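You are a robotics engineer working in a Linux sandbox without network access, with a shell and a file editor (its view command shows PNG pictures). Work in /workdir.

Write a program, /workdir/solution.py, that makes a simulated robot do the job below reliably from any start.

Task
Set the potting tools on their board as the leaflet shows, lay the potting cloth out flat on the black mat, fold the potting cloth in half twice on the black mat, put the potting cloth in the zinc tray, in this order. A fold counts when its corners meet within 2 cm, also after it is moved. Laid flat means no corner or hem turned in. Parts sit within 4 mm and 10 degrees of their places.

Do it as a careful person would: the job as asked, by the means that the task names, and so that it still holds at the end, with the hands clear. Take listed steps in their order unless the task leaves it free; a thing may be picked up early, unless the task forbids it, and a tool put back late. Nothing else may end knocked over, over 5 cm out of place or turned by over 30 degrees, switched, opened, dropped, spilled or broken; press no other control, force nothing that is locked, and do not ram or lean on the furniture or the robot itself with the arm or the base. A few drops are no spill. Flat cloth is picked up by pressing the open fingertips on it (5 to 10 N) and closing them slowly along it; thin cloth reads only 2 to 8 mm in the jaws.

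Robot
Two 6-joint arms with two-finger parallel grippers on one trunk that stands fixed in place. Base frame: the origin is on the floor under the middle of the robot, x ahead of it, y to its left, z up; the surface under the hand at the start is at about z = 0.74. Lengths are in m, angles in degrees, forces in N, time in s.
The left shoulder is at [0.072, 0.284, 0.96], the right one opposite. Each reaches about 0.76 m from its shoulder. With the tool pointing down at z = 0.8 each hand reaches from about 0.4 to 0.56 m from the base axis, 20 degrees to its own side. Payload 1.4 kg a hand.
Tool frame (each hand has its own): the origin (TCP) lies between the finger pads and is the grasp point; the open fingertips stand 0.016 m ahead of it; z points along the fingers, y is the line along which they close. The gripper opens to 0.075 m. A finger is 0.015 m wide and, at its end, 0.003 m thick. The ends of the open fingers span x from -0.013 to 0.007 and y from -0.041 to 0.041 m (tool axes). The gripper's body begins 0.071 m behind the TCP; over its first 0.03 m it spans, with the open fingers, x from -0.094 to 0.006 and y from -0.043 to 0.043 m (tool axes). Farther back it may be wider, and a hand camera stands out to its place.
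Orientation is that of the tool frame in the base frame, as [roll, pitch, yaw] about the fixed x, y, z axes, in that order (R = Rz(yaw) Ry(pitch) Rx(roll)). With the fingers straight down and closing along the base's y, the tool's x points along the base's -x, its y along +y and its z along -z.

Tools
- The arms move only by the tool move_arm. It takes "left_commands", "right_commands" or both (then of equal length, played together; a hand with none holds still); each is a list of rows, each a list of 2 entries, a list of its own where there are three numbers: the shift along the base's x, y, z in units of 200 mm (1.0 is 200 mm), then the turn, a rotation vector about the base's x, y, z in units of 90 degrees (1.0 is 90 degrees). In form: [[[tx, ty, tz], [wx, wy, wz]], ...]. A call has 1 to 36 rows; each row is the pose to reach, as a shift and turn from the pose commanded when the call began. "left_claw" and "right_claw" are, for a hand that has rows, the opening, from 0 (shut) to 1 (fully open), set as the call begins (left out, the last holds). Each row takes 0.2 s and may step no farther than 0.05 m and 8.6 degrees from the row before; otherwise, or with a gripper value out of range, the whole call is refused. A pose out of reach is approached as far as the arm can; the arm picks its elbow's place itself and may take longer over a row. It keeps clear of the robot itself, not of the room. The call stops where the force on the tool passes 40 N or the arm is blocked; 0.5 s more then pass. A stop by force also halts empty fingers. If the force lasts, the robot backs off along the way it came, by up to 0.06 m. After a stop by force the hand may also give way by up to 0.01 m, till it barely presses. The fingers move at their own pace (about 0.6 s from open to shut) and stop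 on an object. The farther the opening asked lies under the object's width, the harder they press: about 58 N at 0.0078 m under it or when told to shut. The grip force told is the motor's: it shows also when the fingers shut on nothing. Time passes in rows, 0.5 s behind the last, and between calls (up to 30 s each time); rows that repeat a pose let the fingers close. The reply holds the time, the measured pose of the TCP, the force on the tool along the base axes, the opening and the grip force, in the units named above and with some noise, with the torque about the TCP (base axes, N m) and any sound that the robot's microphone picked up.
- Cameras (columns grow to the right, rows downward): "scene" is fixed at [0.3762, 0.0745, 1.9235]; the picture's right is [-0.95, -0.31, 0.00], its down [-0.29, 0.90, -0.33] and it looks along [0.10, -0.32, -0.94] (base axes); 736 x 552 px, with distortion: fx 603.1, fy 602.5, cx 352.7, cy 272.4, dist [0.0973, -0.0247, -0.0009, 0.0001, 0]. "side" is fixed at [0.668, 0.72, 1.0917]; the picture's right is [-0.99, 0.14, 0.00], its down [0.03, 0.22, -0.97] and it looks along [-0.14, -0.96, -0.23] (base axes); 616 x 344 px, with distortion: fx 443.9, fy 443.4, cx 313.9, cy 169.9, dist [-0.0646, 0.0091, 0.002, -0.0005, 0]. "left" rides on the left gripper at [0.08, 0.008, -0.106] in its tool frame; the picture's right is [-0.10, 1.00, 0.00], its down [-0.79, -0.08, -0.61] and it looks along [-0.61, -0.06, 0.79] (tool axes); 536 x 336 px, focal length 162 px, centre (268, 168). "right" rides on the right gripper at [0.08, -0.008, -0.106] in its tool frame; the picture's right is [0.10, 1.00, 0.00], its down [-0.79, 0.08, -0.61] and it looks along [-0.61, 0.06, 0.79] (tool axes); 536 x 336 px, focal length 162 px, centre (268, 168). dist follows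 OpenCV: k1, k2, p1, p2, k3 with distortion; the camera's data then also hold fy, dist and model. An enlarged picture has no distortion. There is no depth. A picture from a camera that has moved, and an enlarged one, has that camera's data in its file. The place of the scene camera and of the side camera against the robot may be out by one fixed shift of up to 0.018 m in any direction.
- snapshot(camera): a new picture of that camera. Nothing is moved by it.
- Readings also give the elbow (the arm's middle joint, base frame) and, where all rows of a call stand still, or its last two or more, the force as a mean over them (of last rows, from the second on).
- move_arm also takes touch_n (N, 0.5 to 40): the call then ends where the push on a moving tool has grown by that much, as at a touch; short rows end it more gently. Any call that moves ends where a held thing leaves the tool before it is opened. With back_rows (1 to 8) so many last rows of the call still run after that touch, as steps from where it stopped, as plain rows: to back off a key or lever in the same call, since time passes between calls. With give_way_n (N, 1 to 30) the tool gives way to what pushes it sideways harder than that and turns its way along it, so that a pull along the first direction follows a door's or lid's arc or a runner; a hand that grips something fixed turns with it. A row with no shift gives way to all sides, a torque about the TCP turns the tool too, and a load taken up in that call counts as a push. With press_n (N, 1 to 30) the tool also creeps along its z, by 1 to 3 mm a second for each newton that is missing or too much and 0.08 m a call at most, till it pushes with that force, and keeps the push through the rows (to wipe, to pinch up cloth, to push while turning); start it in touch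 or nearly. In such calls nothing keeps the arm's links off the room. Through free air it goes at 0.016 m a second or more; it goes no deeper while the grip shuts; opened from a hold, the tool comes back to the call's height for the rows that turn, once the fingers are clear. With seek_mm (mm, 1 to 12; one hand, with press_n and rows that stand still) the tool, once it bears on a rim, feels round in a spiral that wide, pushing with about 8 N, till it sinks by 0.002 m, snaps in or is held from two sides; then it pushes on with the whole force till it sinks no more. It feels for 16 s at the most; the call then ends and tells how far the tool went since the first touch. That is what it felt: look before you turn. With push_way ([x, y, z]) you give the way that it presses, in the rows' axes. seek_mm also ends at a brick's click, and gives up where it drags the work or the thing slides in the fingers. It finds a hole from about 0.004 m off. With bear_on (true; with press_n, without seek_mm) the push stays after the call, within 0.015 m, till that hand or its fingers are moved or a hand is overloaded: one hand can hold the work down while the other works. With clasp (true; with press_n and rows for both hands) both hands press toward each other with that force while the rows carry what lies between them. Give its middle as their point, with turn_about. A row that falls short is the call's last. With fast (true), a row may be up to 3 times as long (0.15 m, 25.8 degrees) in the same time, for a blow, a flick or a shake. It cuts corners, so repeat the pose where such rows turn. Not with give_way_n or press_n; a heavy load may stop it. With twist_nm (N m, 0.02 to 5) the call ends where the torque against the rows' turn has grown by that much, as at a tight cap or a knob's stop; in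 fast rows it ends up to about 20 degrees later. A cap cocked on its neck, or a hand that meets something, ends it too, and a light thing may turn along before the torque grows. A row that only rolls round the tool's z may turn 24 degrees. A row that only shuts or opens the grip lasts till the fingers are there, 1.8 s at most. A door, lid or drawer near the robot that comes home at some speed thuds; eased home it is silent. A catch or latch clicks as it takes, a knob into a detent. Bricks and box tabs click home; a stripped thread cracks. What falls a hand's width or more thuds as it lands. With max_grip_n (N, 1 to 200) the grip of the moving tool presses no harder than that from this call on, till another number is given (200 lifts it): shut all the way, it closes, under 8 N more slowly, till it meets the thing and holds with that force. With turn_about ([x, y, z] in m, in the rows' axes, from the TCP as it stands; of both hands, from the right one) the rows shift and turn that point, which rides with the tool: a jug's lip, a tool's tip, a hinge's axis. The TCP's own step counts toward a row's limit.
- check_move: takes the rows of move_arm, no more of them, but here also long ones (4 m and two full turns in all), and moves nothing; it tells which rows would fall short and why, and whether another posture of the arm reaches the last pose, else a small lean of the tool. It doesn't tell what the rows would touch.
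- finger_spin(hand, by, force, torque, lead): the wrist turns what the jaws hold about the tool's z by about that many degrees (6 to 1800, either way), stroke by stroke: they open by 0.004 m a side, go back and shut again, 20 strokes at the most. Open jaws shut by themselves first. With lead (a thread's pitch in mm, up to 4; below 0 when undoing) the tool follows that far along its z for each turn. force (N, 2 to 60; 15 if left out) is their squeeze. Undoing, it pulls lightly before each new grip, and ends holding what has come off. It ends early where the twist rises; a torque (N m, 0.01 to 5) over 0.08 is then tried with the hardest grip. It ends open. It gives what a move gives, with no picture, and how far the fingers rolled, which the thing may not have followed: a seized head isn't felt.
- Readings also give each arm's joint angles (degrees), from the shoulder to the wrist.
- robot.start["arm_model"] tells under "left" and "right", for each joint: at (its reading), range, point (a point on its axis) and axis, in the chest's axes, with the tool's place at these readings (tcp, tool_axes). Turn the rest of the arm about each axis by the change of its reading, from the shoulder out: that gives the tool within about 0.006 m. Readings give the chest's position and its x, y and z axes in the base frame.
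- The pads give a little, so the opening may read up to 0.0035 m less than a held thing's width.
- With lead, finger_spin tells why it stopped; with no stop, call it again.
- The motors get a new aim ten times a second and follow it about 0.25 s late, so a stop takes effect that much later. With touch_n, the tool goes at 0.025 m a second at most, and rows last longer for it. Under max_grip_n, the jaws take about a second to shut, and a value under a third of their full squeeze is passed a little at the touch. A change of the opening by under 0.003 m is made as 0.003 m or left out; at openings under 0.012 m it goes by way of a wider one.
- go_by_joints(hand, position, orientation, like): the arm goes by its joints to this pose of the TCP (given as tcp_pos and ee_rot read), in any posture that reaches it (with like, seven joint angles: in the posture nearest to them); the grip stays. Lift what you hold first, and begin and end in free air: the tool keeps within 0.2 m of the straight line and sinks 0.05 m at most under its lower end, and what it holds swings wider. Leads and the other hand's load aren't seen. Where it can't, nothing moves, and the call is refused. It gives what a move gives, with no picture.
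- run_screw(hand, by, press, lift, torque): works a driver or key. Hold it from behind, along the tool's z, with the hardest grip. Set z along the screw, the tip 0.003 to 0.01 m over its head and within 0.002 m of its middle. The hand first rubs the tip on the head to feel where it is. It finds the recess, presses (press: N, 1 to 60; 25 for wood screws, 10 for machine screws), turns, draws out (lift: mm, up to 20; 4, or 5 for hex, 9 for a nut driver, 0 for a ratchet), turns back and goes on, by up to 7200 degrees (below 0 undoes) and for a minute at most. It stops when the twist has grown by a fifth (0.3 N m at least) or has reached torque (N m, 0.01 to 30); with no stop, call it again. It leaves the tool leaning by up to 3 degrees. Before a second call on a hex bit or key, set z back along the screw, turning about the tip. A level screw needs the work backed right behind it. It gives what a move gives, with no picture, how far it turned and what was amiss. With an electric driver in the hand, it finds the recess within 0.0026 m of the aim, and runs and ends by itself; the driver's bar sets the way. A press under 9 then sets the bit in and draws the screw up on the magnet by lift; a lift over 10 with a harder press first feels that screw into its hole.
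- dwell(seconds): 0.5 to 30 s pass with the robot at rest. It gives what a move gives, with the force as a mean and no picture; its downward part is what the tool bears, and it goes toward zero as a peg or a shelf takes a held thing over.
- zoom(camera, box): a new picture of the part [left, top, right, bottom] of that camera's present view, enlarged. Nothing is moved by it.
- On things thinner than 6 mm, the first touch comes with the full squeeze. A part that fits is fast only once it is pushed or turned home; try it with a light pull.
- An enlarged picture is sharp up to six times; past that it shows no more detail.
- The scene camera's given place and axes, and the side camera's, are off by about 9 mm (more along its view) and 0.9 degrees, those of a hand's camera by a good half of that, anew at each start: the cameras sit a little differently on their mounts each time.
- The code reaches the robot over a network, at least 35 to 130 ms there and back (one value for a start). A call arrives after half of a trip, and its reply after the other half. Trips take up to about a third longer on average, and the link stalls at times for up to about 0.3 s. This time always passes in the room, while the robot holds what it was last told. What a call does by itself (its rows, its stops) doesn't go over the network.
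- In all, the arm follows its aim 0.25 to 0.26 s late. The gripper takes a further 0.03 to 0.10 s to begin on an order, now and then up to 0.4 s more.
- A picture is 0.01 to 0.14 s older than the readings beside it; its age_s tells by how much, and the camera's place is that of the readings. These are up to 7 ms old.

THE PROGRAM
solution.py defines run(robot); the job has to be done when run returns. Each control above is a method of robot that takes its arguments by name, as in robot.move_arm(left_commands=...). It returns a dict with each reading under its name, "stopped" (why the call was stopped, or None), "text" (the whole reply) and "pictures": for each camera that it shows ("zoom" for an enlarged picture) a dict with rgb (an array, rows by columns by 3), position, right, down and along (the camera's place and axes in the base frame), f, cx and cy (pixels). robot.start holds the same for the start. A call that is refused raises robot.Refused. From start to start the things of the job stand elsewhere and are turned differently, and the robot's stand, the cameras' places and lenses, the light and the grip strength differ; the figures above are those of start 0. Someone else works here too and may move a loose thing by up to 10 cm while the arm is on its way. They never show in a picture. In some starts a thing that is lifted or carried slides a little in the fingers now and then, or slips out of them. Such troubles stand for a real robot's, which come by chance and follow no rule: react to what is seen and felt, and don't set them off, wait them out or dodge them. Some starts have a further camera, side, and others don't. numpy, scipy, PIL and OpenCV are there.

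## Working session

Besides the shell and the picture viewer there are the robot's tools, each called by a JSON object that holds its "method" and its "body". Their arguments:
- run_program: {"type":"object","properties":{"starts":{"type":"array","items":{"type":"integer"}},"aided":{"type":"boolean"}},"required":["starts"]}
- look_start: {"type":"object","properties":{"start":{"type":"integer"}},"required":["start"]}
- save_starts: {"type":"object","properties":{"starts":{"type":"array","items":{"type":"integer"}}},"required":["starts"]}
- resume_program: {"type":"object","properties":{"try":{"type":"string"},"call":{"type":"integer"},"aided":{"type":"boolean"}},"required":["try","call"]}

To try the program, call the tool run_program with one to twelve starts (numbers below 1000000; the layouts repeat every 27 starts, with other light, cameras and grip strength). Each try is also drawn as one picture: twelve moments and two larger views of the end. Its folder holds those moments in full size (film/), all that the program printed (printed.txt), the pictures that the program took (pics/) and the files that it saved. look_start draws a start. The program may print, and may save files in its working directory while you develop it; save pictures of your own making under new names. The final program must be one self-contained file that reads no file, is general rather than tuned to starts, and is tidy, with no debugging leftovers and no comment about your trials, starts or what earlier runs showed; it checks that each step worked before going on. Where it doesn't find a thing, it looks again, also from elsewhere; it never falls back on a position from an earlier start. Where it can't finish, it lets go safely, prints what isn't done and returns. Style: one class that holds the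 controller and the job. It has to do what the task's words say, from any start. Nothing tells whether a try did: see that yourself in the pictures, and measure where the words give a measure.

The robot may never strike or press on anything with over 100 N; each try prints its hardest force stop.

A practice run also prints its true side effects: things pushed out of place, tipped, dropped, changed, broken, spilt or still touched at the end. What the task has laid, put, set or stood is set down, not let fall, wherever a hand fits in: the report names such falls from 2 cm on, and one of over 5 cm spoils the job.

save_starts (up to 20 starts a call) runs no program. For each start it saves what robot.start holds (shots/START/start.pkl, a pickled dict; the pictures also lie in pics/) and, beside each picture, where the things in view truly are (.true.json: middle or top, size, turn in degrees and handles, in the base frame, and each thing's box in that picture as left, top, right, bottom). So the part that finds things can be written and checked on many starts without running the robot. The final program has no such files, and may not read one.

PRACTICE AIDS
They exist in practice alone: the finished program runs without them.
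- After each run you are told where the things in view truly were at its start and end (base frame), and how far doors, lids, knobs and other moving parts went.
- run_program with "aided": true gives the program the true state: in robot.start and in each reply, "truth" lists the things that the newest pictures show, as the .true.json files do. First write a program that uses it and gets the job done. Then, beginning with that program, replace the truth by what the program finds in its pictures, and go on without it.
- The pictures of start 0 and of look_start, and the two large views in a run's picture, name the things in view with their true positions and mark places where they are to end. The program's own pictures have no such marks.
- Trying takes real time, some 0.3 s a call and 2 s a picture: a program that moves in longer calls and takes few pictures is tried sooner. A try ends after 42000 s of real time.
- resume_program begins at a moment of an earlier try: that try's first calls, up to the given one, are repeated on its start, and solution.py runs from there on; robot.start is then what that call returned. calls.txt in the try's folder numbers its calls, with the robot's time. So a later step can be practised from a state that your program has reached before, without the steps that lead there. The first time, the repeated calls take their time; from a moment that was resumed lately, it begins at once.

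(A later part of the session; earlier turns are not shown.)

View /workdir/tmp/m.png

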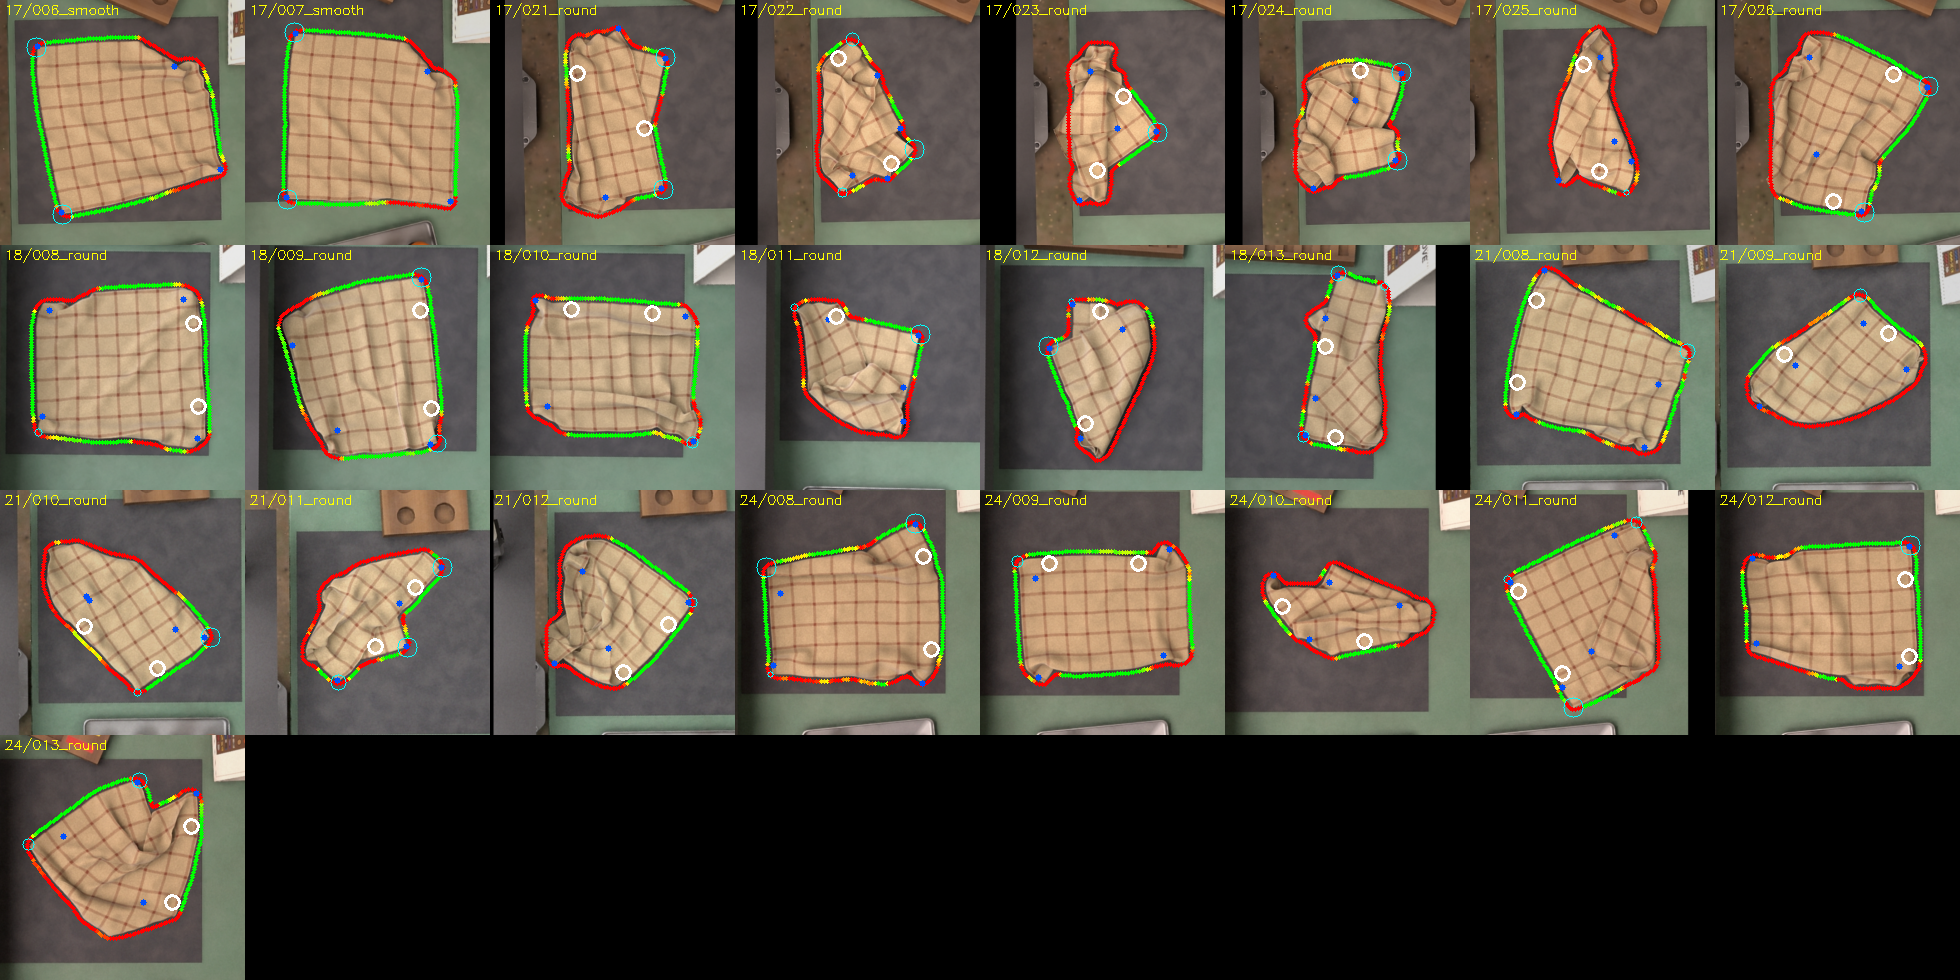

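```bash
cd /workdir; cat t67.py; grep -n "def grip_by_corner" -A22 tmp/src_ctx14/e_cloth_vision.py | cut -d- -f2-; for s in 17 24; do echo; grep "^ROUND\|corner dist\|^SMOOTH" runs/050_start$s/dev.txt | sed 's/.*corner dist/ d/;s/^\([RS]\)[A-Z]* \([0-9]*\).* z \(\[[^]]*\]\).*/| \1\2 z\3/' | tr -d '\n' | sed 's/, / /g'; done
```

```text
import pickle,glob,sys,numpy as np,re
for d in sys.argv[1:]:
    txt=open(d+'/dev.txt').read();out=[];last=None
    for f in sorted(glob.glob(d+'/v_*.pkl')):
        k=f.split('/v_')[1][:-4]
        if not re.search('round|smooth',k): continue
        x=pickle.load(open(f,'rb'));C=np.array(x['truth']['own_corners']);off=x['mat'][:2,3]-np.array(x['tmat']['top'][:2])
        t=re.search(k+r'.* t (\d+)',txt).group(1);z=np.round(C[:,2]*1e3-742).astype(int).tolist();op=x['truth']['lies_open']
        s=''
        if 'round' in k:
            for m in x['marks']:
                dd=np.linalg.norm(C[:,:2]+off-m[:2],axis=1);s+='P'+''.join(str(i) for i in np.flatnonzero(dd<.045))
        if op>.9 and z!=last: out.append('%s:%s'%(t,','.join(map(str,z))));last=z
        if s: out.append(s)
    print(d[-2:],' '.join(out)[:900])
109:def grip_by_corner(view, corner, along, gap, play=0.5):
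    """The place next to a corner where both fingertips, closing about along a heading, stand on the cloth."""
    places = corner.tip + box_grid((0, 0), (0.07, 0.07), 0.002)[:, :2]
    best = None
    for off in np.linspace(-play, play, 5):
        u = direction(along + off)
        prints = np.array([a * (gap / 2 + 0.0015) * u + b * across(u) for a in (-1, 1) for b in (-0.006, 0.006)])
        margin = plan_sample(view, view.depth, places[:, None] + prints).min(1)
        cost = np.linalg.norm(places - corner.tip, axis=1) + 20 * np.maximum(0.005 - margin, 0) + 0.025 * abs(off)
        if best is None or cost.min() < best.cost:
            best = NS(point=places[cost.argmin()], along=along + off, cost=float(cost.min()))
    return best


def hem_between(view, a, b):
    """Whether the outline runs nearly straight from one corner to the other."""
    count, u = len(view.outline), unit(b.tip - a.tip)
    for start, end in ((a.index, b.index), (b.index, a.index)):
        arc = view.outline[(start + np.arange((end - start) % count + 1)) % count]
        if np.abs((arc - a.tip) @ across(u)).max() < 0.03:
            return True
    return False


| R000 z[1 1 1 9] d [192 84 84 164]| R001 z[1 2 19 20] d [218 220 99 60]| R002 z[17 1 1 7] d [225 170 114 68] d [32 76 151 219]| R003 z[17 2 2 22] d [238 186 160 84]| R004 z[1 1 1 1] d [310 298 99 62] d [74 132 219 186]| R005 z[-1 5 1 2] d [299 74 253 79] d [69 229 348 205] d [44 256 363 227]| S006 z[1 1 1 1]| S007 z[-1 5 1 1]| S008 z[1 3 1 1]| S009 z[1 5 1 1]| S010 z[1 5 1 1]| S011 z[0 5 1 0]| S012 z[1 5 1 1]| S013 z[1 27 1 1]| S014 z[1 27 1 1]| S015 z[1 27 1 1]| S016 z[1 26 1 1]| S017 z[1 27 1 1]| S018 z[1 26 1 1]| R019 z[1 26 1 1] d [457 347 97 277] d [362 421 238 67]| R020 z[1 5 1 1] d [309 110 197 334] d [120 297 250 130]| R021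 z[1 5 4 1] d [314 135 196 279] d [111 238 177 160]| R022 z[22 25 14 7] d [254 95 205 282] d [81 211 92 31]| R023 z[1 43 5 2] d [105 92 70 248] d [162 201 92 83]| R024 z[14 1 1 3] d [65 95 213 277]| R025 z[1 1 6 5] d [185 37 266 240] d [67 236 99 72]| R026 z[1 8 2 13] d [80 188 245 308] d [329 316 107 69]
| R000 z[7 1 1 39] d [159 51 89 140]| R001 z[14 7 1 28] d [182 214 132 75] d [31 86 138 143]| R002 z[5 2 7 16] d [286 177 143 172] d [140 219 278 95]| R003 z[3 1 1 4] d [74 143 418 362] d [354 282 91 68]| R004 z[8 1 1 6] d [349 288 87 212] d [222 68 243 308]| R005 z[6 1 1 8] d [152 75 203 251] d [40 189 317 297]| R006 z[26 1 19 1] d [253 307 249 103] d [354 183 158 291]| R007 z[1 1 1 1] d [278 77 72 305] d [74 213 240 250]| R008 z[1 5 1 1] d [406 326 83 268] d [349 347 228 76]| R009 z[1 4 1 1] d [254 56 253 311] d [336 219 77 212]| R010 z[1 1 2 1] d [76 115 256 89] d [209 151 112 119]| R011 z[4 12 2 13] d [246 29 231 206] d [325 190 25 81]| R012 z[6 10 1 1] d [87 343 352 177] d [177 399 338 41]| R013 z[5 13 1 1] d [44 151 281 197] d [180 281 286 66] d [179 282 288 71]
```

```bash
cd /workdir && python t67.py runs/044_start* runs/045_start* runs/035_start* runs/039* runs/040* 2>/dev/null | cut -c1-420; cat > t86.py <<'E'
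exec(open('t70.py').read().split("if __name__")[0])
ims=[]
for a in sys.argv[2:]:
    pat,k=a.split(':')
    for f in sorted(glob.glob('runs/'+pat+'*')):
        V=vload(f);c=V.C[int(k)];G=plan_points(c[:2]+V.off,.05);im=cv2.resize(plan_sample(V,V.rgb,G)[::-1],(240,240),interpolation=cv2.INTER_CUBIC);im=np.clip(im*(230/np.percentile(im,98)),0,255).astype(np.uint8)
        cv2.circle(im,(120,120),2,(0,80,255),-1);cv2.putText(im,'%s c%s z%d'%(f.split('start')[1][:-4].replace('v_',''),k,c[2]*1e3-741.5),(3,14),0,.45,(255,255,0));ims.append(im)
sheet(ims,int(sys.argv[1]))
E
python t86.py 6 '050_start17/v_00[69]:1' '050_start17/v_01[2349]:1'
```

```text
27 
30 
32 
37 
10 P03P P03P P03P P03P P0P P3P P0P P3P2 P0P1 P3P2 P0P1 P3P2 P3P2 P2P1 P3P0 1745:1,4,1,0 1764:1,5,1,1 1785:1,4,1,3 1831:1,6,1,1 1850:1,4,1,3 1895:1,4,1,2 1914:1,5,1,2 1935:1,4,1,2
18 PP2 P0P1 P3P2 P3P0 P0P1 P0P3 1427:2,1,15,5 1442:8,1,14,6 1466:9,1,15,0 1483:7,1,14,4 1508:8,1,15,3 1530:8,1,17,4 1551:2,1,18,3 P0P3 1637:1,1,1,-1 1660:1,1,15,1 1685:1,1,14,1 1701:1,1,13,1 1748:1,1,8,1 P0P3 1827:0,1,9,20 1850:1,1,9,23 1872:3,1,9,18 1893:6,1,9,18 1916:7,1,9,20 1931:3,1,9,20 1954:7,1,9,20 P0P3 2016:0,1,10,18 2040:-1,1,10,18 2056:1,1,10,20 2079:1,1,7,19 2102:1,1,6,21 2123:1,1,6,20 P0P3 2206:12,1,6,15 
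19 P0P2 P0P1 PP1 PP2 P0P1 PP2 P0P1 PP1 P0P1 P3P P0P P0P P0 P0P P0P2 P3P2 2056:7,1,1,8 2077:6,2,1,22 2100:7,2,1,24 2120:4,2,2,21 2144:5,2,1,24 2203:4,2,1,22 P0P1 2262:17,3,1,23 2286:15,2,1,23 2307:11,2,1,25 2327:11,2,1,24 2347:8,2,1,23 2365:9,2,1,24
21 PP2 P1P2 P0P3 P1P2 954:1,1,8,13 976:1,1,1,11 996:1,1,1,12 1015:3,1,1,11 1030:2,1,1,11
24 P03P2 P1P P0P3 1259:1,1,-1,1 1279:1,1,1,1
25 P03P P1P P0P2 P13P P1P P01P3 P0P2 P3P2 1937:1,-1,1,1 1951:1,1,1,1
29 P03P2 1037:1,1,1,14 P2P1 1238:1,1,-1,14 1260:1,1,1,14 P0P1 P2P1 1628:3,0,-1,14 1651:2,1,1,14 1675:3,1,1,14 P0P1 P1P2 P0P3 P1P2 P0P3 P1P2 P1P0 P3P0 2392:1,1,1,2 P2P1 P3P0 P0P1 PP2 P0P1 P1P2 2962:5,1,4,14 2982:4,1,2,14 3004:5,1,1,13 3026:1,1,1,14 PP23 PP2 P0P3 3765:-1,12,4,11 3786:1,12,4,12 3810:1,11,5,12 3832:1,11,6,11 3857:1,12,6,11 3880:1,12,4,11 P01P P0P P0P P0P PP P1P2 4601:8,6,2,1 4624:9,1,-1,1 4644:8,1,1,1 46
31 P3 PP2 P2P1 P2P3 PP0 P0P3 1675:1,1,1,1 1713:-1,1,1,1 1736:1,1,1,1 P0P3
t1 P03P2 P3P1 P3P02 1079:1,1,1,3
22 P0P2 P0P1 950:1,1,1,0 976:9,0,1,1 994:1,1,1,1 1012:4,1,1,1 1038:5,1,1,1 1056:2,1,1,1 1074:3,1,1,1 1096:1,1,1,1 1138:1,2,1,1
t7 P03P P03P2 PP1 P1P P0P3 1540:1,17,6,1 1563:1,12,7,3 1578:1,8,6,3
t9 P03P2 P03P1 PP1 PP P23P01 P3P0 1335:1,2,1,1 1394:1,3,1,1
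t1 
t1 
```

View /workdir/tmp/m.png

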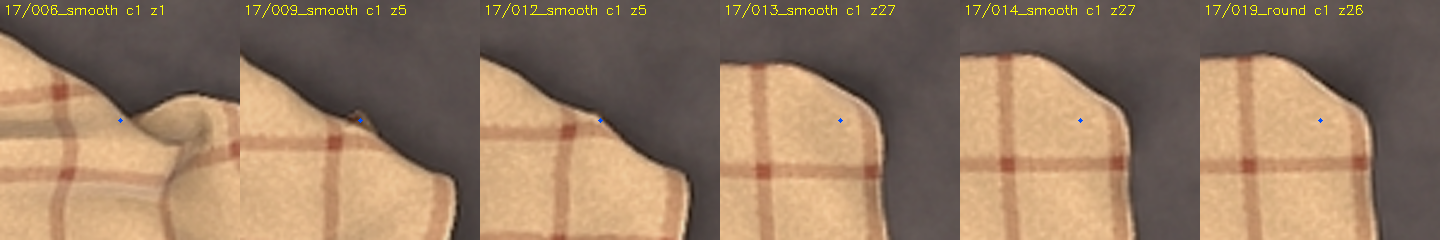

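```bash
cd /workdir && wc -l src/*.py exp/*.py && cat src/p_cloth.py
```

```text
   211 src/a_geom.py
   256 src/b_vision.py
   107 src/c_body.py
   102 src/d_space.py
   212 src/e_cloth_vision.py
   320 src/f_items.py
   288 src/g_arms.py
   175 src/h_plan.py
   455 src/k_items.py
   194 src/m_room.py
   426 src/p_cloth.py
   257 src/q_fold.py
    36 src/r_job.py
    35 exp/base.py
     8 exp/c0.py
     9 exp/c1.py
    16 exp/c2.py
    14 exp/c3.py
    26 exp/c4.py
    19 exp/c5.py
    11 exp/c6.py
    17 exp/c7.py
    26 exp/cal2.py
    16 exp/calib.py
    63 exp/clib.py
    21 exp/d1.py
    16 exp/d2.py
    21 exp/d3.py
    54 exp/devhead.py
     9 exp/e1.py
    14 exp/e2.py
    22 exp/e3.py
    11 exp/e4.py
     7 exp/e5.py
    15 exp/fric.py
    15 exp/g2.py
    33 exp/geo.py
     9 exp/i1.py
    20 exp/i2.py
    21 exp/ilib.py
    22 exp/k1.py
    24 exp/m1.py
     3 exp/p1.py
    22 exp/p2.py
    53 exp/plib.py
    34 exp/q1.py
     2 exp/q2.py
    42 exp/q3.py
    21 exp/q4.py
    12 exp/q5.py
    24 exp/q6.py
    29 exp/qlib.py
    19 exp/r1.py
    29 exp/s1.py
  3923 total

    # ------------------------------------------------------------ handling the cloth

    def look_at_cloth(self, name="scene", near=None, half=0.36):
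        """The cloth as a camera shows it round the mat or round a place, or None."""
        grid = lift_to(plan_points(self.mat[:2, 3] if near is None else near, half), MAT_Z + 0.002)
        cam = self.zoom_on(name, grid[::len(grid) - 1, ::len(grid) - 1].reshape(-1, 3))
        hidden = cam.covered.astype(np.uint8)
        paint_hull(hidden, cam, apply(self.board, box_corners([0, 0, -0.01], [*BOARD_HALF + 0.003, 0.011])))
        for part in [s for parts in self.item_solids().values() for s in parts]:
            paint_hull(hidden, cam, apply(part.T, box_corners([0, 0, 0], part.half + part.radius * np.array([1, 1, 0]))))
        pixels = project(cam, grid)
        tones, unknown = sample(cam.tones, pixels), (sample(hidden, pixels) > 0) | ~in_view(cam, pixels)
        unknown[[0, -1]] = unknown[:, [0, -1]] = True
        unknown |= apply(inverse(self.table_frame()), grid)[..., 0] < -MAT_HALF[0] - 0.012
        on_mat = (np.abs(apply(inverse(self.mat), grid)[..., :2]) < MAT_HALF).all(2)
        bare = on_mat & ~unknown & (tones[..., 0] - tones[..., 1] < 0.13)
        if bare.sum() > 2000:
            tones[..., :2] -= np.median(tones[bare], 0)[:2] - 0.02
        view = cloth_view(grid[0, 0, :2], tones, unknown, near)
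        if view: view.rgb = sample(cam.rgb, pixels); view.tones = tones; view.unk = unknown  # DEV
        return view

    def pinch_options(self, hand, point, along, gap, play=0.2, moves=(), height=MAT_Z):
        """Tool poses that set both fingertips on the mat, closing about along a heading, and can go on by these moves; and their costs."""
        options = [(off, hand_axes(along + off + side, lean)) for off in np.unique([-play, 0, play])
                   for side in (-math.pi / 2, math.pi / 2) for lean in np.radians(np.arange(-28, 41, 4))]
        T = tip_poses(np.array([R for _, R in options]), lift_to(point, height))
        slack, room = self.pose_quality(hand, T, gap, skip=("table", OTHER[hand]))
        for move in [pose(p=0.05 * UP), *moves]:
            slack = np.minimum(slack, self.angles_for(hand, move @ T)[1])
        return T, (3 * np.abs([off for off, _ in options]) + 4 * (1 + T[:, 2, 2]) + 4 * np.maximum(0.25 - slack, 0)
                   + 60 * np.maximum(0.025 - room, 0) + 50 * ((slack < 0.03) | (room < 0.006)))

    def pinch_pose(self, hand, point, along, gap, play=0.2):
        T, cost = self.pinch_options(hand, point, along, gap, play)
        return T[cost.argmin()], float(cost.min())

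    def pinch_pair(self, points, along, gap):
        """Poses for both hands to pinch at their points side by side, and their cost."""
        (A, a), (B, b) = (self.pinch_options(h, points[h], along, gap, 0.0) for h in HANDS)
        i, k = np.nonzero(a[:, None] + b < 50)
        if not len(i):
            return None, math.inf
        cost = a[i] + b[k] + 2 * crowding(self.arms_apart({"left": A[i], "right": B[k]}, gap))
        return {"left": A[i[cost.argmin()]], "right": B[k[cost.argmin()]]}, float(cost.min())

    def work_jaws(self, hands, gap, rows=1, **options):
        """Sets the opening while the arms keep their aim."""
        call = {}
        for h in hands:
            call[h + "_commands"], call[h + "_claw"] = [[[0, 0, 0], [0, 0, 0]]] * rows, min(1.0, gap / FULL_GAP)
        self.reading = self.robot.move_arm(**call, **options)
        for h in hands:
            self.aim_lost[h] = bool(self.aim_lost[h] or self.reading["stopped"] or "press_n" in options)

    def push(self, hands, force):
        """Options of a move that keep the fingertips pressed straight down."""
        return {"press_n": force, "push_way": unit(sum(unit(give(h, self.motor_angles(h))[1]) for h in hands)).tolist()}

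    def touch_down(self, poses, gap, force, within=0.01):
        """Sets the open fingertips of one or both hands on the cloth, this near their places along the closing line, and presses."""
        aims = dict(poses)
        for _ in range(3):
            self.follow({h: [shifted(T, z * UP) for z in (0.027, 0.02, 0.014)] for h, T in aims.items()}, 0.025)
            for h, T in aims.items():
                self.settle(h, shifted(T, 0.014 * UP), 0.0015, 2)
            self.follow({h: [shifted(T, 0.001 * UP)] for h, T in aims.items()}, 0.006, free=False, still=1)
            misses = {h: (self.tip(h) - apply(poses[h], FINGERTIP)) * [1, 1, 0] for h in aims}
            aims = {h: shifted(T, -0.7 * misses[h]) for h, T in aims.items() if abs(misses[h] @ T[:3, 1]) > within}
            if not aims:
                break
            log('   again', {h: np.round(misses[h] * 1e3, 1) for h in aims})  # DEV
        self.trail = [{h: self.tip(h) for h in poses}]  # DEV
        angles = {h: self.angles_for(h, shifted(self.where(h), np.clip(T[2, 3] - 0.001 - self.where(h)[2, 3], -0.004, 0) * UP))[0] for h, T in poses.items()}
        self.play({h: [q + force * give(h, q)[0]] for h, q in angles.items()})
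        self.work_jaws(poses, gap, 2, **self.push(poses, force))
        self.trail.append({h: self.tip(h) for h in poses})  # DEV

    def pinch(self, poses, gap, lift=0.025, within=0.01):
        """Presses the open fingertips on the cloth and shuts them slowly; tells whether they hold cloth."""
        self.touch_down(poses, gap, 7, within)
        for grip in (6, 25):
            self.work_jaws(poses, 0, max_grip_n=grip, **self.push(poses, 7))
        self.trail.append({h: self.tip(h) for h in poses})  # DEV
        self.follow({h: [shifted(self.where(h), lift * UP)] for h in poses}, 0.015)
        for h, T in poses.items(): log('   pinch', h, 'lean', round(np.degrees(np.arccos(-T[2, 2]))), self.gap(h), np.round((np.array([t[h] for t in self.trail]) - apply(T, FINGERTIP)) * 1e3).astype(int).tolist())  # DEV
        return all(map(self.holds_cloth, poses))

    def stroke(self, hand, T, by, gap, swing=0.0):
        """Presses the fingertips on the cloth and draws it along the mat, turning it as well."""
        self.travel(hand, shifted(T, 0.05 * UP), gap, still=0)
        self.touch_down({hand: T}, gap, 3)
        start, by, count = self.where(hand), lift_to(by, 0.0), math.ceil(max(norm(by) / 0.01 + 0.4, abs(swing) / 0.07))
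        parts = np.arange(1, count + 1) / count
        path = tip_poses(np.array([turn(s * swing * UP) @ start[:3, :3] for s in parts]), self.tip(hand) + np.outer(parts, by + STROKE_LAG * unit(by)))
        self.aim[hand] = self.motor_angles(hand)
        self.play({hand: list(self.angles_for(hand, path)[0])}, **self.push([hand], 3))
        self.trail.append({hand: self.tip(hand)})  # DEV
        self.follow({hand: [shifted(self.where(hand), 0.05 * UP)]}, 0.02, still=0)
        log('   stroke', hand, np.round(by * 1e3), round(np.degrees(swing)), np.round((np.array([t[hand] for t in self.trail]) - apply(T, FINGERTIP)) * 1e3).astype(int).tolist())  # DEV

    def holds_cloth(self, hand):
        return 0.001 < self.gap(hand) < 0.03

    def cloth_shift(self, hand, view, point):
        """How far the cloth round a point lies from where a view showed it, as a hand's camera sees it; None if it is not that cloth."""
        near = self.look_at_cloth(hand, point, 0.06)
        if near is None:
            return None
        known = (near.unknown == 0).astype(np.float32)
        wider = plan_sample(view, view.red, plan_points(point, 0.082))
        scores = np.nan_to_num(cv2.matchTemplate(wider, near.red, cv2.TM_CCOEFF_NORMED, mask=known), posinf=0, neginf=0)
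        scores = cv2.resize(scores, None, fx=4, fy=4, interpolation=cv2.INTER_CUBIC)
        shift = 0.022 - ((np.array(cv2.minMaxLoc(scores)[3]) + 0.5) / 4 - 0.5) * PLAN_STEP
        log('   shift', hand, np.round(shift * 1e3, 1), '%.2f' % scores.max(), 'known %.2f' % known.mean()); dev_near(self, near, view, point)  # DEV
        return shift if scores.max() > 0.6 and np.abs(shift).max() < 0.021 else None

    def let_go(self, hands, gap=0.04):
        self.work_jaws(hands, gap)
        self.follow({h: [shifted(self.where(h), 0.07 * UP)] for h in hands}, 0.025, still=0)

    def stretch(self, longest):
        """Draws the hands apart until the cloth between them is taut; gives the length that it has between them."""
        poses = {h: self.where(h) for h in HANDS}
        span = self.tip("left") - self.tip("right")
        wanted = reached = norm(span)
        while wanted < longest and wanted - reached < 0.02 and all(map(self.holds_cloth, HANDS)):
            wanted += 0.03
            self.follow({h: [shifted(poses[h], SIDE[h] * unit(span) * (wanted - norm(span)) / 2)] for h in HANDS}, 0.02, free=False)
            reached = norm(self.tip("left") - self.tip("right"))
        log('   stretch %.3f -> %.3f %.3f' % (norm(span), wanted, reached), self.gap('left'), self.gap('right'))  # DEV
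        return reached - 0.6 * (wanted - reached)

    # ------------------------------------------------------------ laying the cloth down

    def ground_costs(self):
        """A map of how unfit each place round the mat is for the cloth, and one of the room that a hand has there."""
        grid = box_grid(self.mat[:2, 3], (0.6, 0.6), 0.01, MAT_Z + 0.008)
        parts = self.furniture()
        tall = [s for group in self.item_solids().values() for s in group if s.half[2] > 0.015]

        def away(solids, z=0.0):
            return np.min([distance_to(s, grid + z * UP) for s in solids] + [np.ones(len(grid))], 0)

        def within(distance, margin):
            return np.clip(1 - distance / margin, 0, 1)

        off_mat, tray = distance_to(solid(self.mat, (*MAT_HALF, 0.1)), grid), [solid(self.tray, (*TRAY_HALF, TRAY_RIM))]
        platform = away([solid(pose(p=PLATFORM[0]), PLATFORM[1] + [0, 0, 0.1])])
        front = apply(inverse(self.table_frame()), grid)[:, 0] + MAT_HALF[0] + 0.012
        cost = (np.clip(off_mat / 0.015 + 0.5, 0, 1) + 8 * np.maximum(off_mat, 0) + 6 * within(away(tray), 0.015)
                + 15 * within(away(parts["board"]), 0.02) + 15 * within(away(tall), 0.06) + 6 * within(platform, 0.02)
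                + 6 * within(away(parts["leaflet"], 0.03), 0.02) + 4 * within(front, 0.01))
        room = np.min([away(tray + parts["board"]), away(tall) - 0.03, platform - 0.02, front + 0.01], 0)
        return NS(origin=grid[0, :2], cost=cost.reshape(121, 121), room=room.reshape(121, 121))

    def lay_options(self, hands, span, outline, drag):
        """Places to lay the cloth, best first. The hands end a span apart; outline(s) is the cloth's half width s behind them."""
        ground = self.ground_costs()

        behind, widths = np.array(outline).T
        s = np.linspace(behind[0], behind[-1], 13)
        shape = np.array([(-b, w * k) for b, w in zip(s, np.interp(s, behind, widths)) for k in np.linspace(-1, 1, 13)])
        trail = shape[-13:] - [drag, 0]
        middles = box_grid(self.mat[:2, 3], (0.15, 0.15), 0.01)[:, :2]
        options = []
        for way in heading(self.mat[:, 0]) + np.radians(np.arange(0, 360, 10)):
            m = direction(way)
            axes, fronts = np.array([m, across(m)]), middles + m * behind[-1] / 2
            common = (map_value(ground, ground.cost, fronts[:, None] + shape @ axes).mean(1)
                      + 0.04 * map_value(ground, ground.cost, fronts[:, None] + trail @ axes).mean(1)
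                      + 0.1 * np.linalg.norm(middles - self.mat[:2, 3], axis=1))
            for side in (1, -1) if len(hands) == 2 else (0,):
                if side * m[0] < -0.2:
                    continue
                cost, ends = common + 0.1 * (1 - side * m[0]) * abs(side), {}
                for h in hands:
                    ends[h] = fronts + side * SIDE[h] * across(m) * span / 2
                    last, first = (np.linalg.norm(p - SHOULDER[h][:2], axis=1) for p in (ends[h], ends[h] - m * behind[-1]))
                    cost = cost + (4 * np.maximum(last - 0.63, 0) + 20 * np.maximum(last - 0.68, 0) + 6 * np.maximum(0.2 - last, 0)
                                   + 3 * np.maximum(first - 0.63, 0) + 20 * np.maximum(first - 0.72, 0) + 6 * np.maximum(0.19 - first, 0)
                                   + 12 * np.maximum(0.03 - map_value(ground, ground.room, ends[h]), 0))
                k = cost.argmin()
                options.append(NS(cost=float(cost[k]), way=m, side=side, ends={h: ends[h][k] for h in hands}))
        return sorted(options, key=lambda o: o.cost)

    def lay_route(self, end, way, length, drag, ground=MAT_Z):
        """Where a hand goes to trail hanging cloth of this length onto the ground and to end at a place."""
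        steps = [(-length - drag - 0.015, length + 0.035), (-length - drag, length - 0.02), (-length + 0.02, length - 0.04),
                 (-0.025, 0.025), (0.0, 0.005)]
        return [np.r_[end + s * way, ground + z] for s, z in steps]

    def lay_down(self, options, length, grips):
        """Takes the hanging cloth to the first place that the arms can serve and lays it there; gives that place."""
        starts = {h: self.where(h) for h in grips}
        for option, drag in [(o, d) for o in options[:4] for d in (0.07, 0.035, 0.0)] + [(o, 0.0) for o in options[4:12]]:
            routes = {h: self.lay_route(option.ends[h], option.way, length, drag) for h in grips}
            if any(distance_to(solid(pose(p=PLATFORM[0]), PLATFORM[1] + [0, 0, 1]), r[0]) < 0.025 for r in routes.values()):
                continue
            axes = {h: [turn([0, 0, heading(-option.way) - grips[h].inward]) @ grips[h].axes] * 5 for h in grips}
            plans, cost = self.plan_routes(starts, routes, axes)
            if cost < 50:
                log('   lay', 'way %.0f' % np.degrees(heading(option.way)), 'cost %.2f %.1f' % (option.cost, cost), 'drag', drag, 'len %.2f' % length, list(option.ends.values()))  # DEV
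                self.follow(plans, 0.03, free=False)
                return option
        return None

    # ------------------------------------------------------------ spreading the cloth

    def edge_grip(self, hand, spots, k):
        """A pinch at one of the spots, closing along the edge."""
        T, effort = self.pinch_pose(hand, spots.points[k], heading(spots.along[k]), PINCH_GAP)
        return NS(point=spots.points[k], inside=across(spots.along[k]), hem=spots.hem[k], pose=T, axes=T[:3, :3], effort=effort)

    def choose_grips(self, view, trailing, rng, noise, both=True):
        """The two spots of the outline that are most worth holding, each with its hand; or else one spot, by the heap's longest tail."""
        spots = edge_spots(view)
        count = len(spots.hem)
        worth = spots.worth + ndimage.gaussian_filter1d(rng.normal(0, 5 * noise, count), 7, mode="wrap")
        worth += 0 if trailing is None else np.clip(3 * (spots.points - view.middle) @ trailing, -0.25, 0.1)
        left, right = (worth - 0.15 * np.repeat([self.edge_grip(h, spots, (k + 1) % count).effort for k in range(0, count, 3)], 3)[:count]
                       for h in HANDS)
        span, (run, sure) = spots.points[:, None] - spots.points, shared_hem(spots)
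        length = np.linalg.norm(span, axis=2) + 1e-9
        score = (left[:, None] + right + sure * np.interp(run, [0.1, 0.19, 0.235, 0.28], [0.3, 1.5, 1.6, 0]) + 2.5 * np.minimum(length, 0.28)
                 - 8 * np.maximum(0.17 - length, 0) - 0.35 * (1 - span[..., 1] / length) - 50 * ((span[..., 1] < -0.3 * length) | (length < 0.11)))
        for _ in range(25 * both):
            i, k = np.unravel_index(score.argmax(), score.shape)
            if score[i, k] < (2 if view.share < HEAP_SHARE else -1):
                break
            grips = {"left": self.edge_grip("left", spots, i), "right": self.edge_grip("right", spots, k)}
            if max(g.effort for g in grips.values()) < 50 and self.arms_apart({h: grips[h].pose[None] for h in HANDS}, PINCH_GAP).min() > 0.035:
                for grip in grips.values():
                    grip.shared = sure[i, k] > 0.5
                log('   pair score %.2f worth %.2f %.2f sure %.1f run %.3f len %.3f' % (score[i, k], spots.worth[i], spots.worth[k], sure[i, k], run[i, k], length[i, k]), [round(g.effort, 1) for g in grips.values()])  # DEV
                return grips
            score[np.ix_(length[i] < 0.016, length[k] < 0.016)] = -math.inf
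        core = view.origin + PLAN_STEP * np.array(cv2.minMaxLoc(view.depth)[3])
        tail = spots.edge[np.linalg.norm(spots.edge - core, axis=1).argmax()]
        by_tail = 1.5 * np.exp(-((np.linalg.norm(spots.points - tail, axis=1) - CORNER_ROOM - 0.005) / 0.02) ** 2)
        hand, rated = max(zip(HANDS, (left + by_tail, right + by_tail)), key=lambda r: r[1].max())
        grip = self.edge_grip(hand, spots, rated.argmax())
        return {hand: grip} if grip.effort < 50 else None

    def grip_anew(self, hand, grip, camera):
        """The grip at about the same place as a camera shows the cloth now, or None."""
        view = self.look_at_cloth(camera, grip.point, 0.13)
        if view is None:
            return None
        spots = edge_spots(view)
        off = np.linalg.norm(spots.points - grip.point, axis=1)
        k = np.argmax(spots.worth - (off / 0.03) ** 2 + across(spots.along) @ grip.inside)
        again = self.edge_grip(hand, spots, k)
        log('   moved', hand, camera, np.round((again.point - grip.point) * 1e3), 'hem %.1f worth %.1f' % (again.hem, spots.worth[k]))  # DEV
        return NS(**{**vars(grip), **vars(again)}) if off[k] < 0.045 and spots.worth[k] > -1.5 and again.effort < 50 else None

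    def take_edge(self, hand, grip):
        """Looks at a spot of the edge once more and pinches it; gives the grip that holds, or None."""
        for attempt in range(3):
            seen = self.grip_anew(hand, grip, "scene")
            if seen is None:
                self.travel(hand, shifted(grip.pose, 0.1 * UP), PINCH_GAP)
                seen = self.grip_anew(hand, grip, hand)
            if seen is None:
                break
            grip, gap = seen, PINCH_GAP + 0.005 * attempt
            T = shifted(grip.pose, lift_to(0.006 * attempt * grip.inside, 0.0))
            self.travel(hand, shifted(T, 0.07 * UP), gap, still=0)
            dev_pinch(self, hand, T)  # DEV
            if self.pinch({hand: T}, gap):
                return grip
            self.let_go([hand], PINCH_GAP)
        return None

    def lay_from_one_hand(self, hand, grip):
        """Draws the cloth over the mat with the one hand that holds it."""
        grip.inward = heading(self.mat[:2, 3] - self.tip(hand)[:2])
        self.carry({hand: [np.r_[(self.tip(hand)[:2] + self.mat[:2, 3]) / 2, max(self.tip(hand)[2], MAT_Z + 0.25)]]})
        return self.lay_down(self.lay_options([hand], 0.0, [(0.0, 0.03), (0.34, 0.14)], 0.07), 0.36, {hand: grip})

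    def lay_from_both_hands(self, view, held):
        """Lifts the cloth, draws it taut and lays it down, if it can with the side that lay up still up."""
        span, middle = held["left"].point - held["right"].point, (held["left"].point + held["right"].point) / 2
        body = (view.middle - middle) @ across(unit(span))
        width = norm(self.tip("left") - self.tip("right"))
        first = self.lay_options(HANDS, 0.22, [(-0.01, 0.185), (0.36, 0.185)], 0.07)[0]
        line = first.ends["left"] - first.ends["right"]
        over = (first.ends["left"] + first.ends["right"]) / 2 - 0.18 * first.way
        up = {h: np.r_[self.tip(h)[:2] + 0.3 * (view.middle - middle), MAT_Z + 0.16] for h in HANDS}
        high = {h: np.r_[over + SIDE[h] * unit(line) * max(width, min(width + 0.04, 0.2)) / 2, MAT_Z + 0.41] for h in HANDS}
        swing = turn([0, 0, wrap(heading(line) - heading(span))])
        if not self.carry({h: [up[h], high[h]] for h in HANDS}, {h: [held[h].axes, swing @ held[h].axes] for h in HANDS}):
            log('   NO LIFT')  # DEV
            return None
        width = self.stretch(0.47)
        if not all(map(self.holds_cloth, HANDS)):
            return None
        dev_hang(self)  # DEV
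        length = CLOTH_SIDE - HEM_INSET if held["left"].shared else float(np.interp(width, [0.25, 0.4], [0.39, 0.3]))
        outline = [(-0.012, max(width / 2 + 0.04, 0.165)), (length, 0.185)]
        options = sorted(self.lay_options(HANDS, width, outline, 0.07), key=lambda o: o.cost + 0.6 * (o.side * body < -0.05))
        log('   flip', round(body, 3), options[0].side)  # DEV
        for side in (options[0].side, -options[0].side):
            for h in HANDS:
                held[h].inward = heading(span) + side * math.pi / 2
            laid = self.lay_down([o for o in options if o.side == side], length, held)
            if laid:
                return laid
        return None

    def put_down(self, gap=0.04):
        """Brings whatever cloth the hands still hold down to the mat, and lets go."""
        hands = [h for h in HANDS if self.gap(h) < 0.03 and np.abs(self.motor_angles(h) - PARKED).max() > 0.1]
        for _ in range(3):
            high = [h for h in hands if self.holds_cloth(h) and self.tip(h)[2] > MAT_Z + 0.03]
            if high:
                inward = self.mat[:2, 3] - np.mean([self.tip(h)[:2] for h in high], 0)
                log('   put down', high)  # DEV
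                any(self.carry({h: [np.r_[self.tip(h)[:2] + s * inward, MAT_Z + 0.015]] for h in high}, free=False) for s in (0.7, 1.0, 0.3, 0.0))
        if hands:
            self.let_go(hands, gap)

    def spread_once(self, view, grips):
        """Takes the cloth by its edge, with both hands or one, and lays it down anew; gives the way that its free side trails."""
        held = {}
        for hand in sorted(grips, key=lambda h: -grips[h].hem):
            grip = self.take_edge(hand, grips[hand])
            if grip is not None:
                held[hand] = grip
                if len(held) < len(grips):
                    self.carry({hand: [self.tip(hand) + lift_to(0.015 * unit(grips[OTHER[hand]].point - grip.point), 0.0)]}, still=0)
        laid = self.lay_from_both_hands(view, held) if len(held) == 2 else None
        holding = [h for h in held if self.holds_cloth(h)]
        if len(holding) == 1 and (self.tip(holding[0])[2] > MAT_Z + 0.08 or view.share < 0.5 or len(grips) == 1):
            self.work_jaws([OTHER[holding[0]]], PINCH_GAP)
            self.park([OTHER[holding[0]]])
            laid = self.lay_from_one_hand(holding[0], held[holding[0]])
        self.put_down()
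        return laid and -laid.way

    # ------------------------------------------------------------ smoothing the cloth

    def cloth_in_sight(self):
        """The cloth, wherever it lies on the table, as the scene camera shows it or else a hand's; or None."""
        self.park()
        self.track_furniture(self.picture("scene"))
        looks = [("scene", middle) for middle in (None, *apply(self.table_frame(), [[0, 0.4, 0], [0, -0.4, 0]])[:, :2])]
        for camera, middle in itertools.chain(looks, ((hand, None) for hand in self.lookouts())):
            view = self.look_at_cloth(camera, middle)
            if view is not None and view.share > 0.08:
                return view
        return None

    def best_square(self, corners):
        """The corners of the nearest good place on the mat for the outspread cloth."""
        ground, middle = self.ground_costs(), corners.mean(0)
        yaw = heading(sum(direction(heading(c - middle) - k * math.pi / 2) for k, c in enumerate(corners)))
        middles, options = box_grid(self.mat[:2, 3], (0.08, 0.08), 0.008)[:, :2], []
        for swing in np.radians(np.arange(-44, 45, 4)):
            cost = (8 * self.footprint_costs(ground, middles, direction(yaw + swing + math.pi / 4), (CLOTH_SIDE / 2 + 0.01,) * 2)
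                    + np.linalg.norm(middles - middle, axis=1) + 0.2 * abs(swing) + 4 * np.maximum(middles[:, 0] - 0.5, 0))
            options.append((cost.min(), middles[cost.argmin()], yaw + swing))
        _, middle, yaw = min(options, key=lambda o: o[0])
        return np.array([middle + CLOTH_SIDE / math.sqrt(2) * direction(yaw + k * math.pi / 2) for k in range(4)])

    def draw_cloth(self, point, by, swing=0.0, gap=STROKE_GAP, height=MAT_Z):
        """Strokes the cloth from a point by a shift and a turn, with the hand that is best for it; tells whether one could."""
        options, moves = [], [flat_pose(*point + s * by, 0.0, s * swing) @ pose(p=-lift_to(point, 0.0)) for s in (0.5, 1.0)]
        for hand, off in itertools.product(HANDS, (0.0, 0.4, -0.4, 0.8, -0.8, 1.2, -1.2)):
            T, cost = self.pinch_options(hand, point, heading(point - SHOULDER[hand][:2]) + math.pi / 2 + off, gap, 0.0, moves, height)
            _, room = self.pose_quality(hand, np.array(moves) @ T[cost.argmin()], gap, ("table", OTHER[hand]))
            options.append((cost.min() + 0.1 * abs(off) + norm(point - SHOULDER[hand][:2]) + 50 * (room.min() < 0.006), hand, T[cost.argmin()]))
        cost, hand, T = min(options, key=lambda o: o[0])
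        if cost < 50:
            self.stroke(hand, T, by, gap, swing)
        return cost < 50

    def smooth(self, view):
        """Strokes the cloth outward at its corners until it lies square on the mat; gives the last view and whether it does."""
        worn, least = np.zeros(4), []
        for _ in range(14):
            state = squareness(view)
            goal = self.best_square(state.corners)
            order = np.argsort([heading(turn(-heading(self.mat[:, 0]) * UP)[:2, :2] @ (c - state.middle)) for c in state.corners])
            astray = np.linalg.norm(goal - state.corners, axis=1).max()
            dev_smooth(self, view, state, astray)  # DEV
            least.append(min(least[-1:] + [max(state.flaw, 0.4 * astray)]))
            if least[-1] < FLAT_FLAW and max(state.flaw, 0.4 * astray) < FLAT_FLAW:
                return view, True
            if view.share < 0.8 or (len(least) > 5 and least[-1] > least[-6] - 0.002):
                break
            out = np.array([unit(c - goal.mean(0)) for c in goal])
            hidden = np.maximum(state.missing, np.maximum(state.notches, np.roll(state.notches, 1)))
            short = np.maximum(state.short, 0)
            need = (np.roll(hidden, 2) + 0.5 * hidden + 0.4 * np.maximum(state.slack, 0) + 0.3 * (short + np.roll(short, 1))
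                    + 0.5 * ((goal - state.corners) * out).sum(1))
            for k in np.argsort(-(need + 0.01) * 0.45 ** worn[np.argsort(order)]):
                by = goal[k] - state.corners[k] + out[k] * min(0.008 + 1.5 * hidden[k - 2], 0.05)
                outward = float(np.clip(by @ out[k], 0.016, 0.08))
                by = outward * out[k] + np.clip(by @ across(out[k]), -outward, outward) * across(out[k])
                point = state.corners[k] - out[k] * (0.036 + state.missing[k])
                if self.draw_cloth(point, by):
                    worn = 0.7 * worn + (order == k)
                    break
            view = self.cloth_in_sight()
            if view is None:
                break
        return view, view is not None and squareness(view).flaw < 1.4 * FLAT_FLAW

    def lay_flat(self):
        """Lays the cloth out until it lies flat on the mat; gives the view of it, or None."""
        rng, trailing, failed, self.heap = np.random.default_rng(int(self.reading["clock"])), None, 0, []
        for _ in range(14):
            view = self.cloth_in_sight()
            if view is not None and view.share > 0.85 and squareness(view).flaw < 0.07:
                view, flat = self.smooth(view)
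                if flat:
                    return view
            if view is None:
                continue
            grips = self.choose_grips(view, trailing, rng, 0.03 + 0.25 * failed, failed < 3)
            dev_round(self, view, grips)  # DEV
            trailing = self.spread_once(view, grips) if grips else None
            failed = (failed + 1) % 4 if trailing is None else 0
        return None
```

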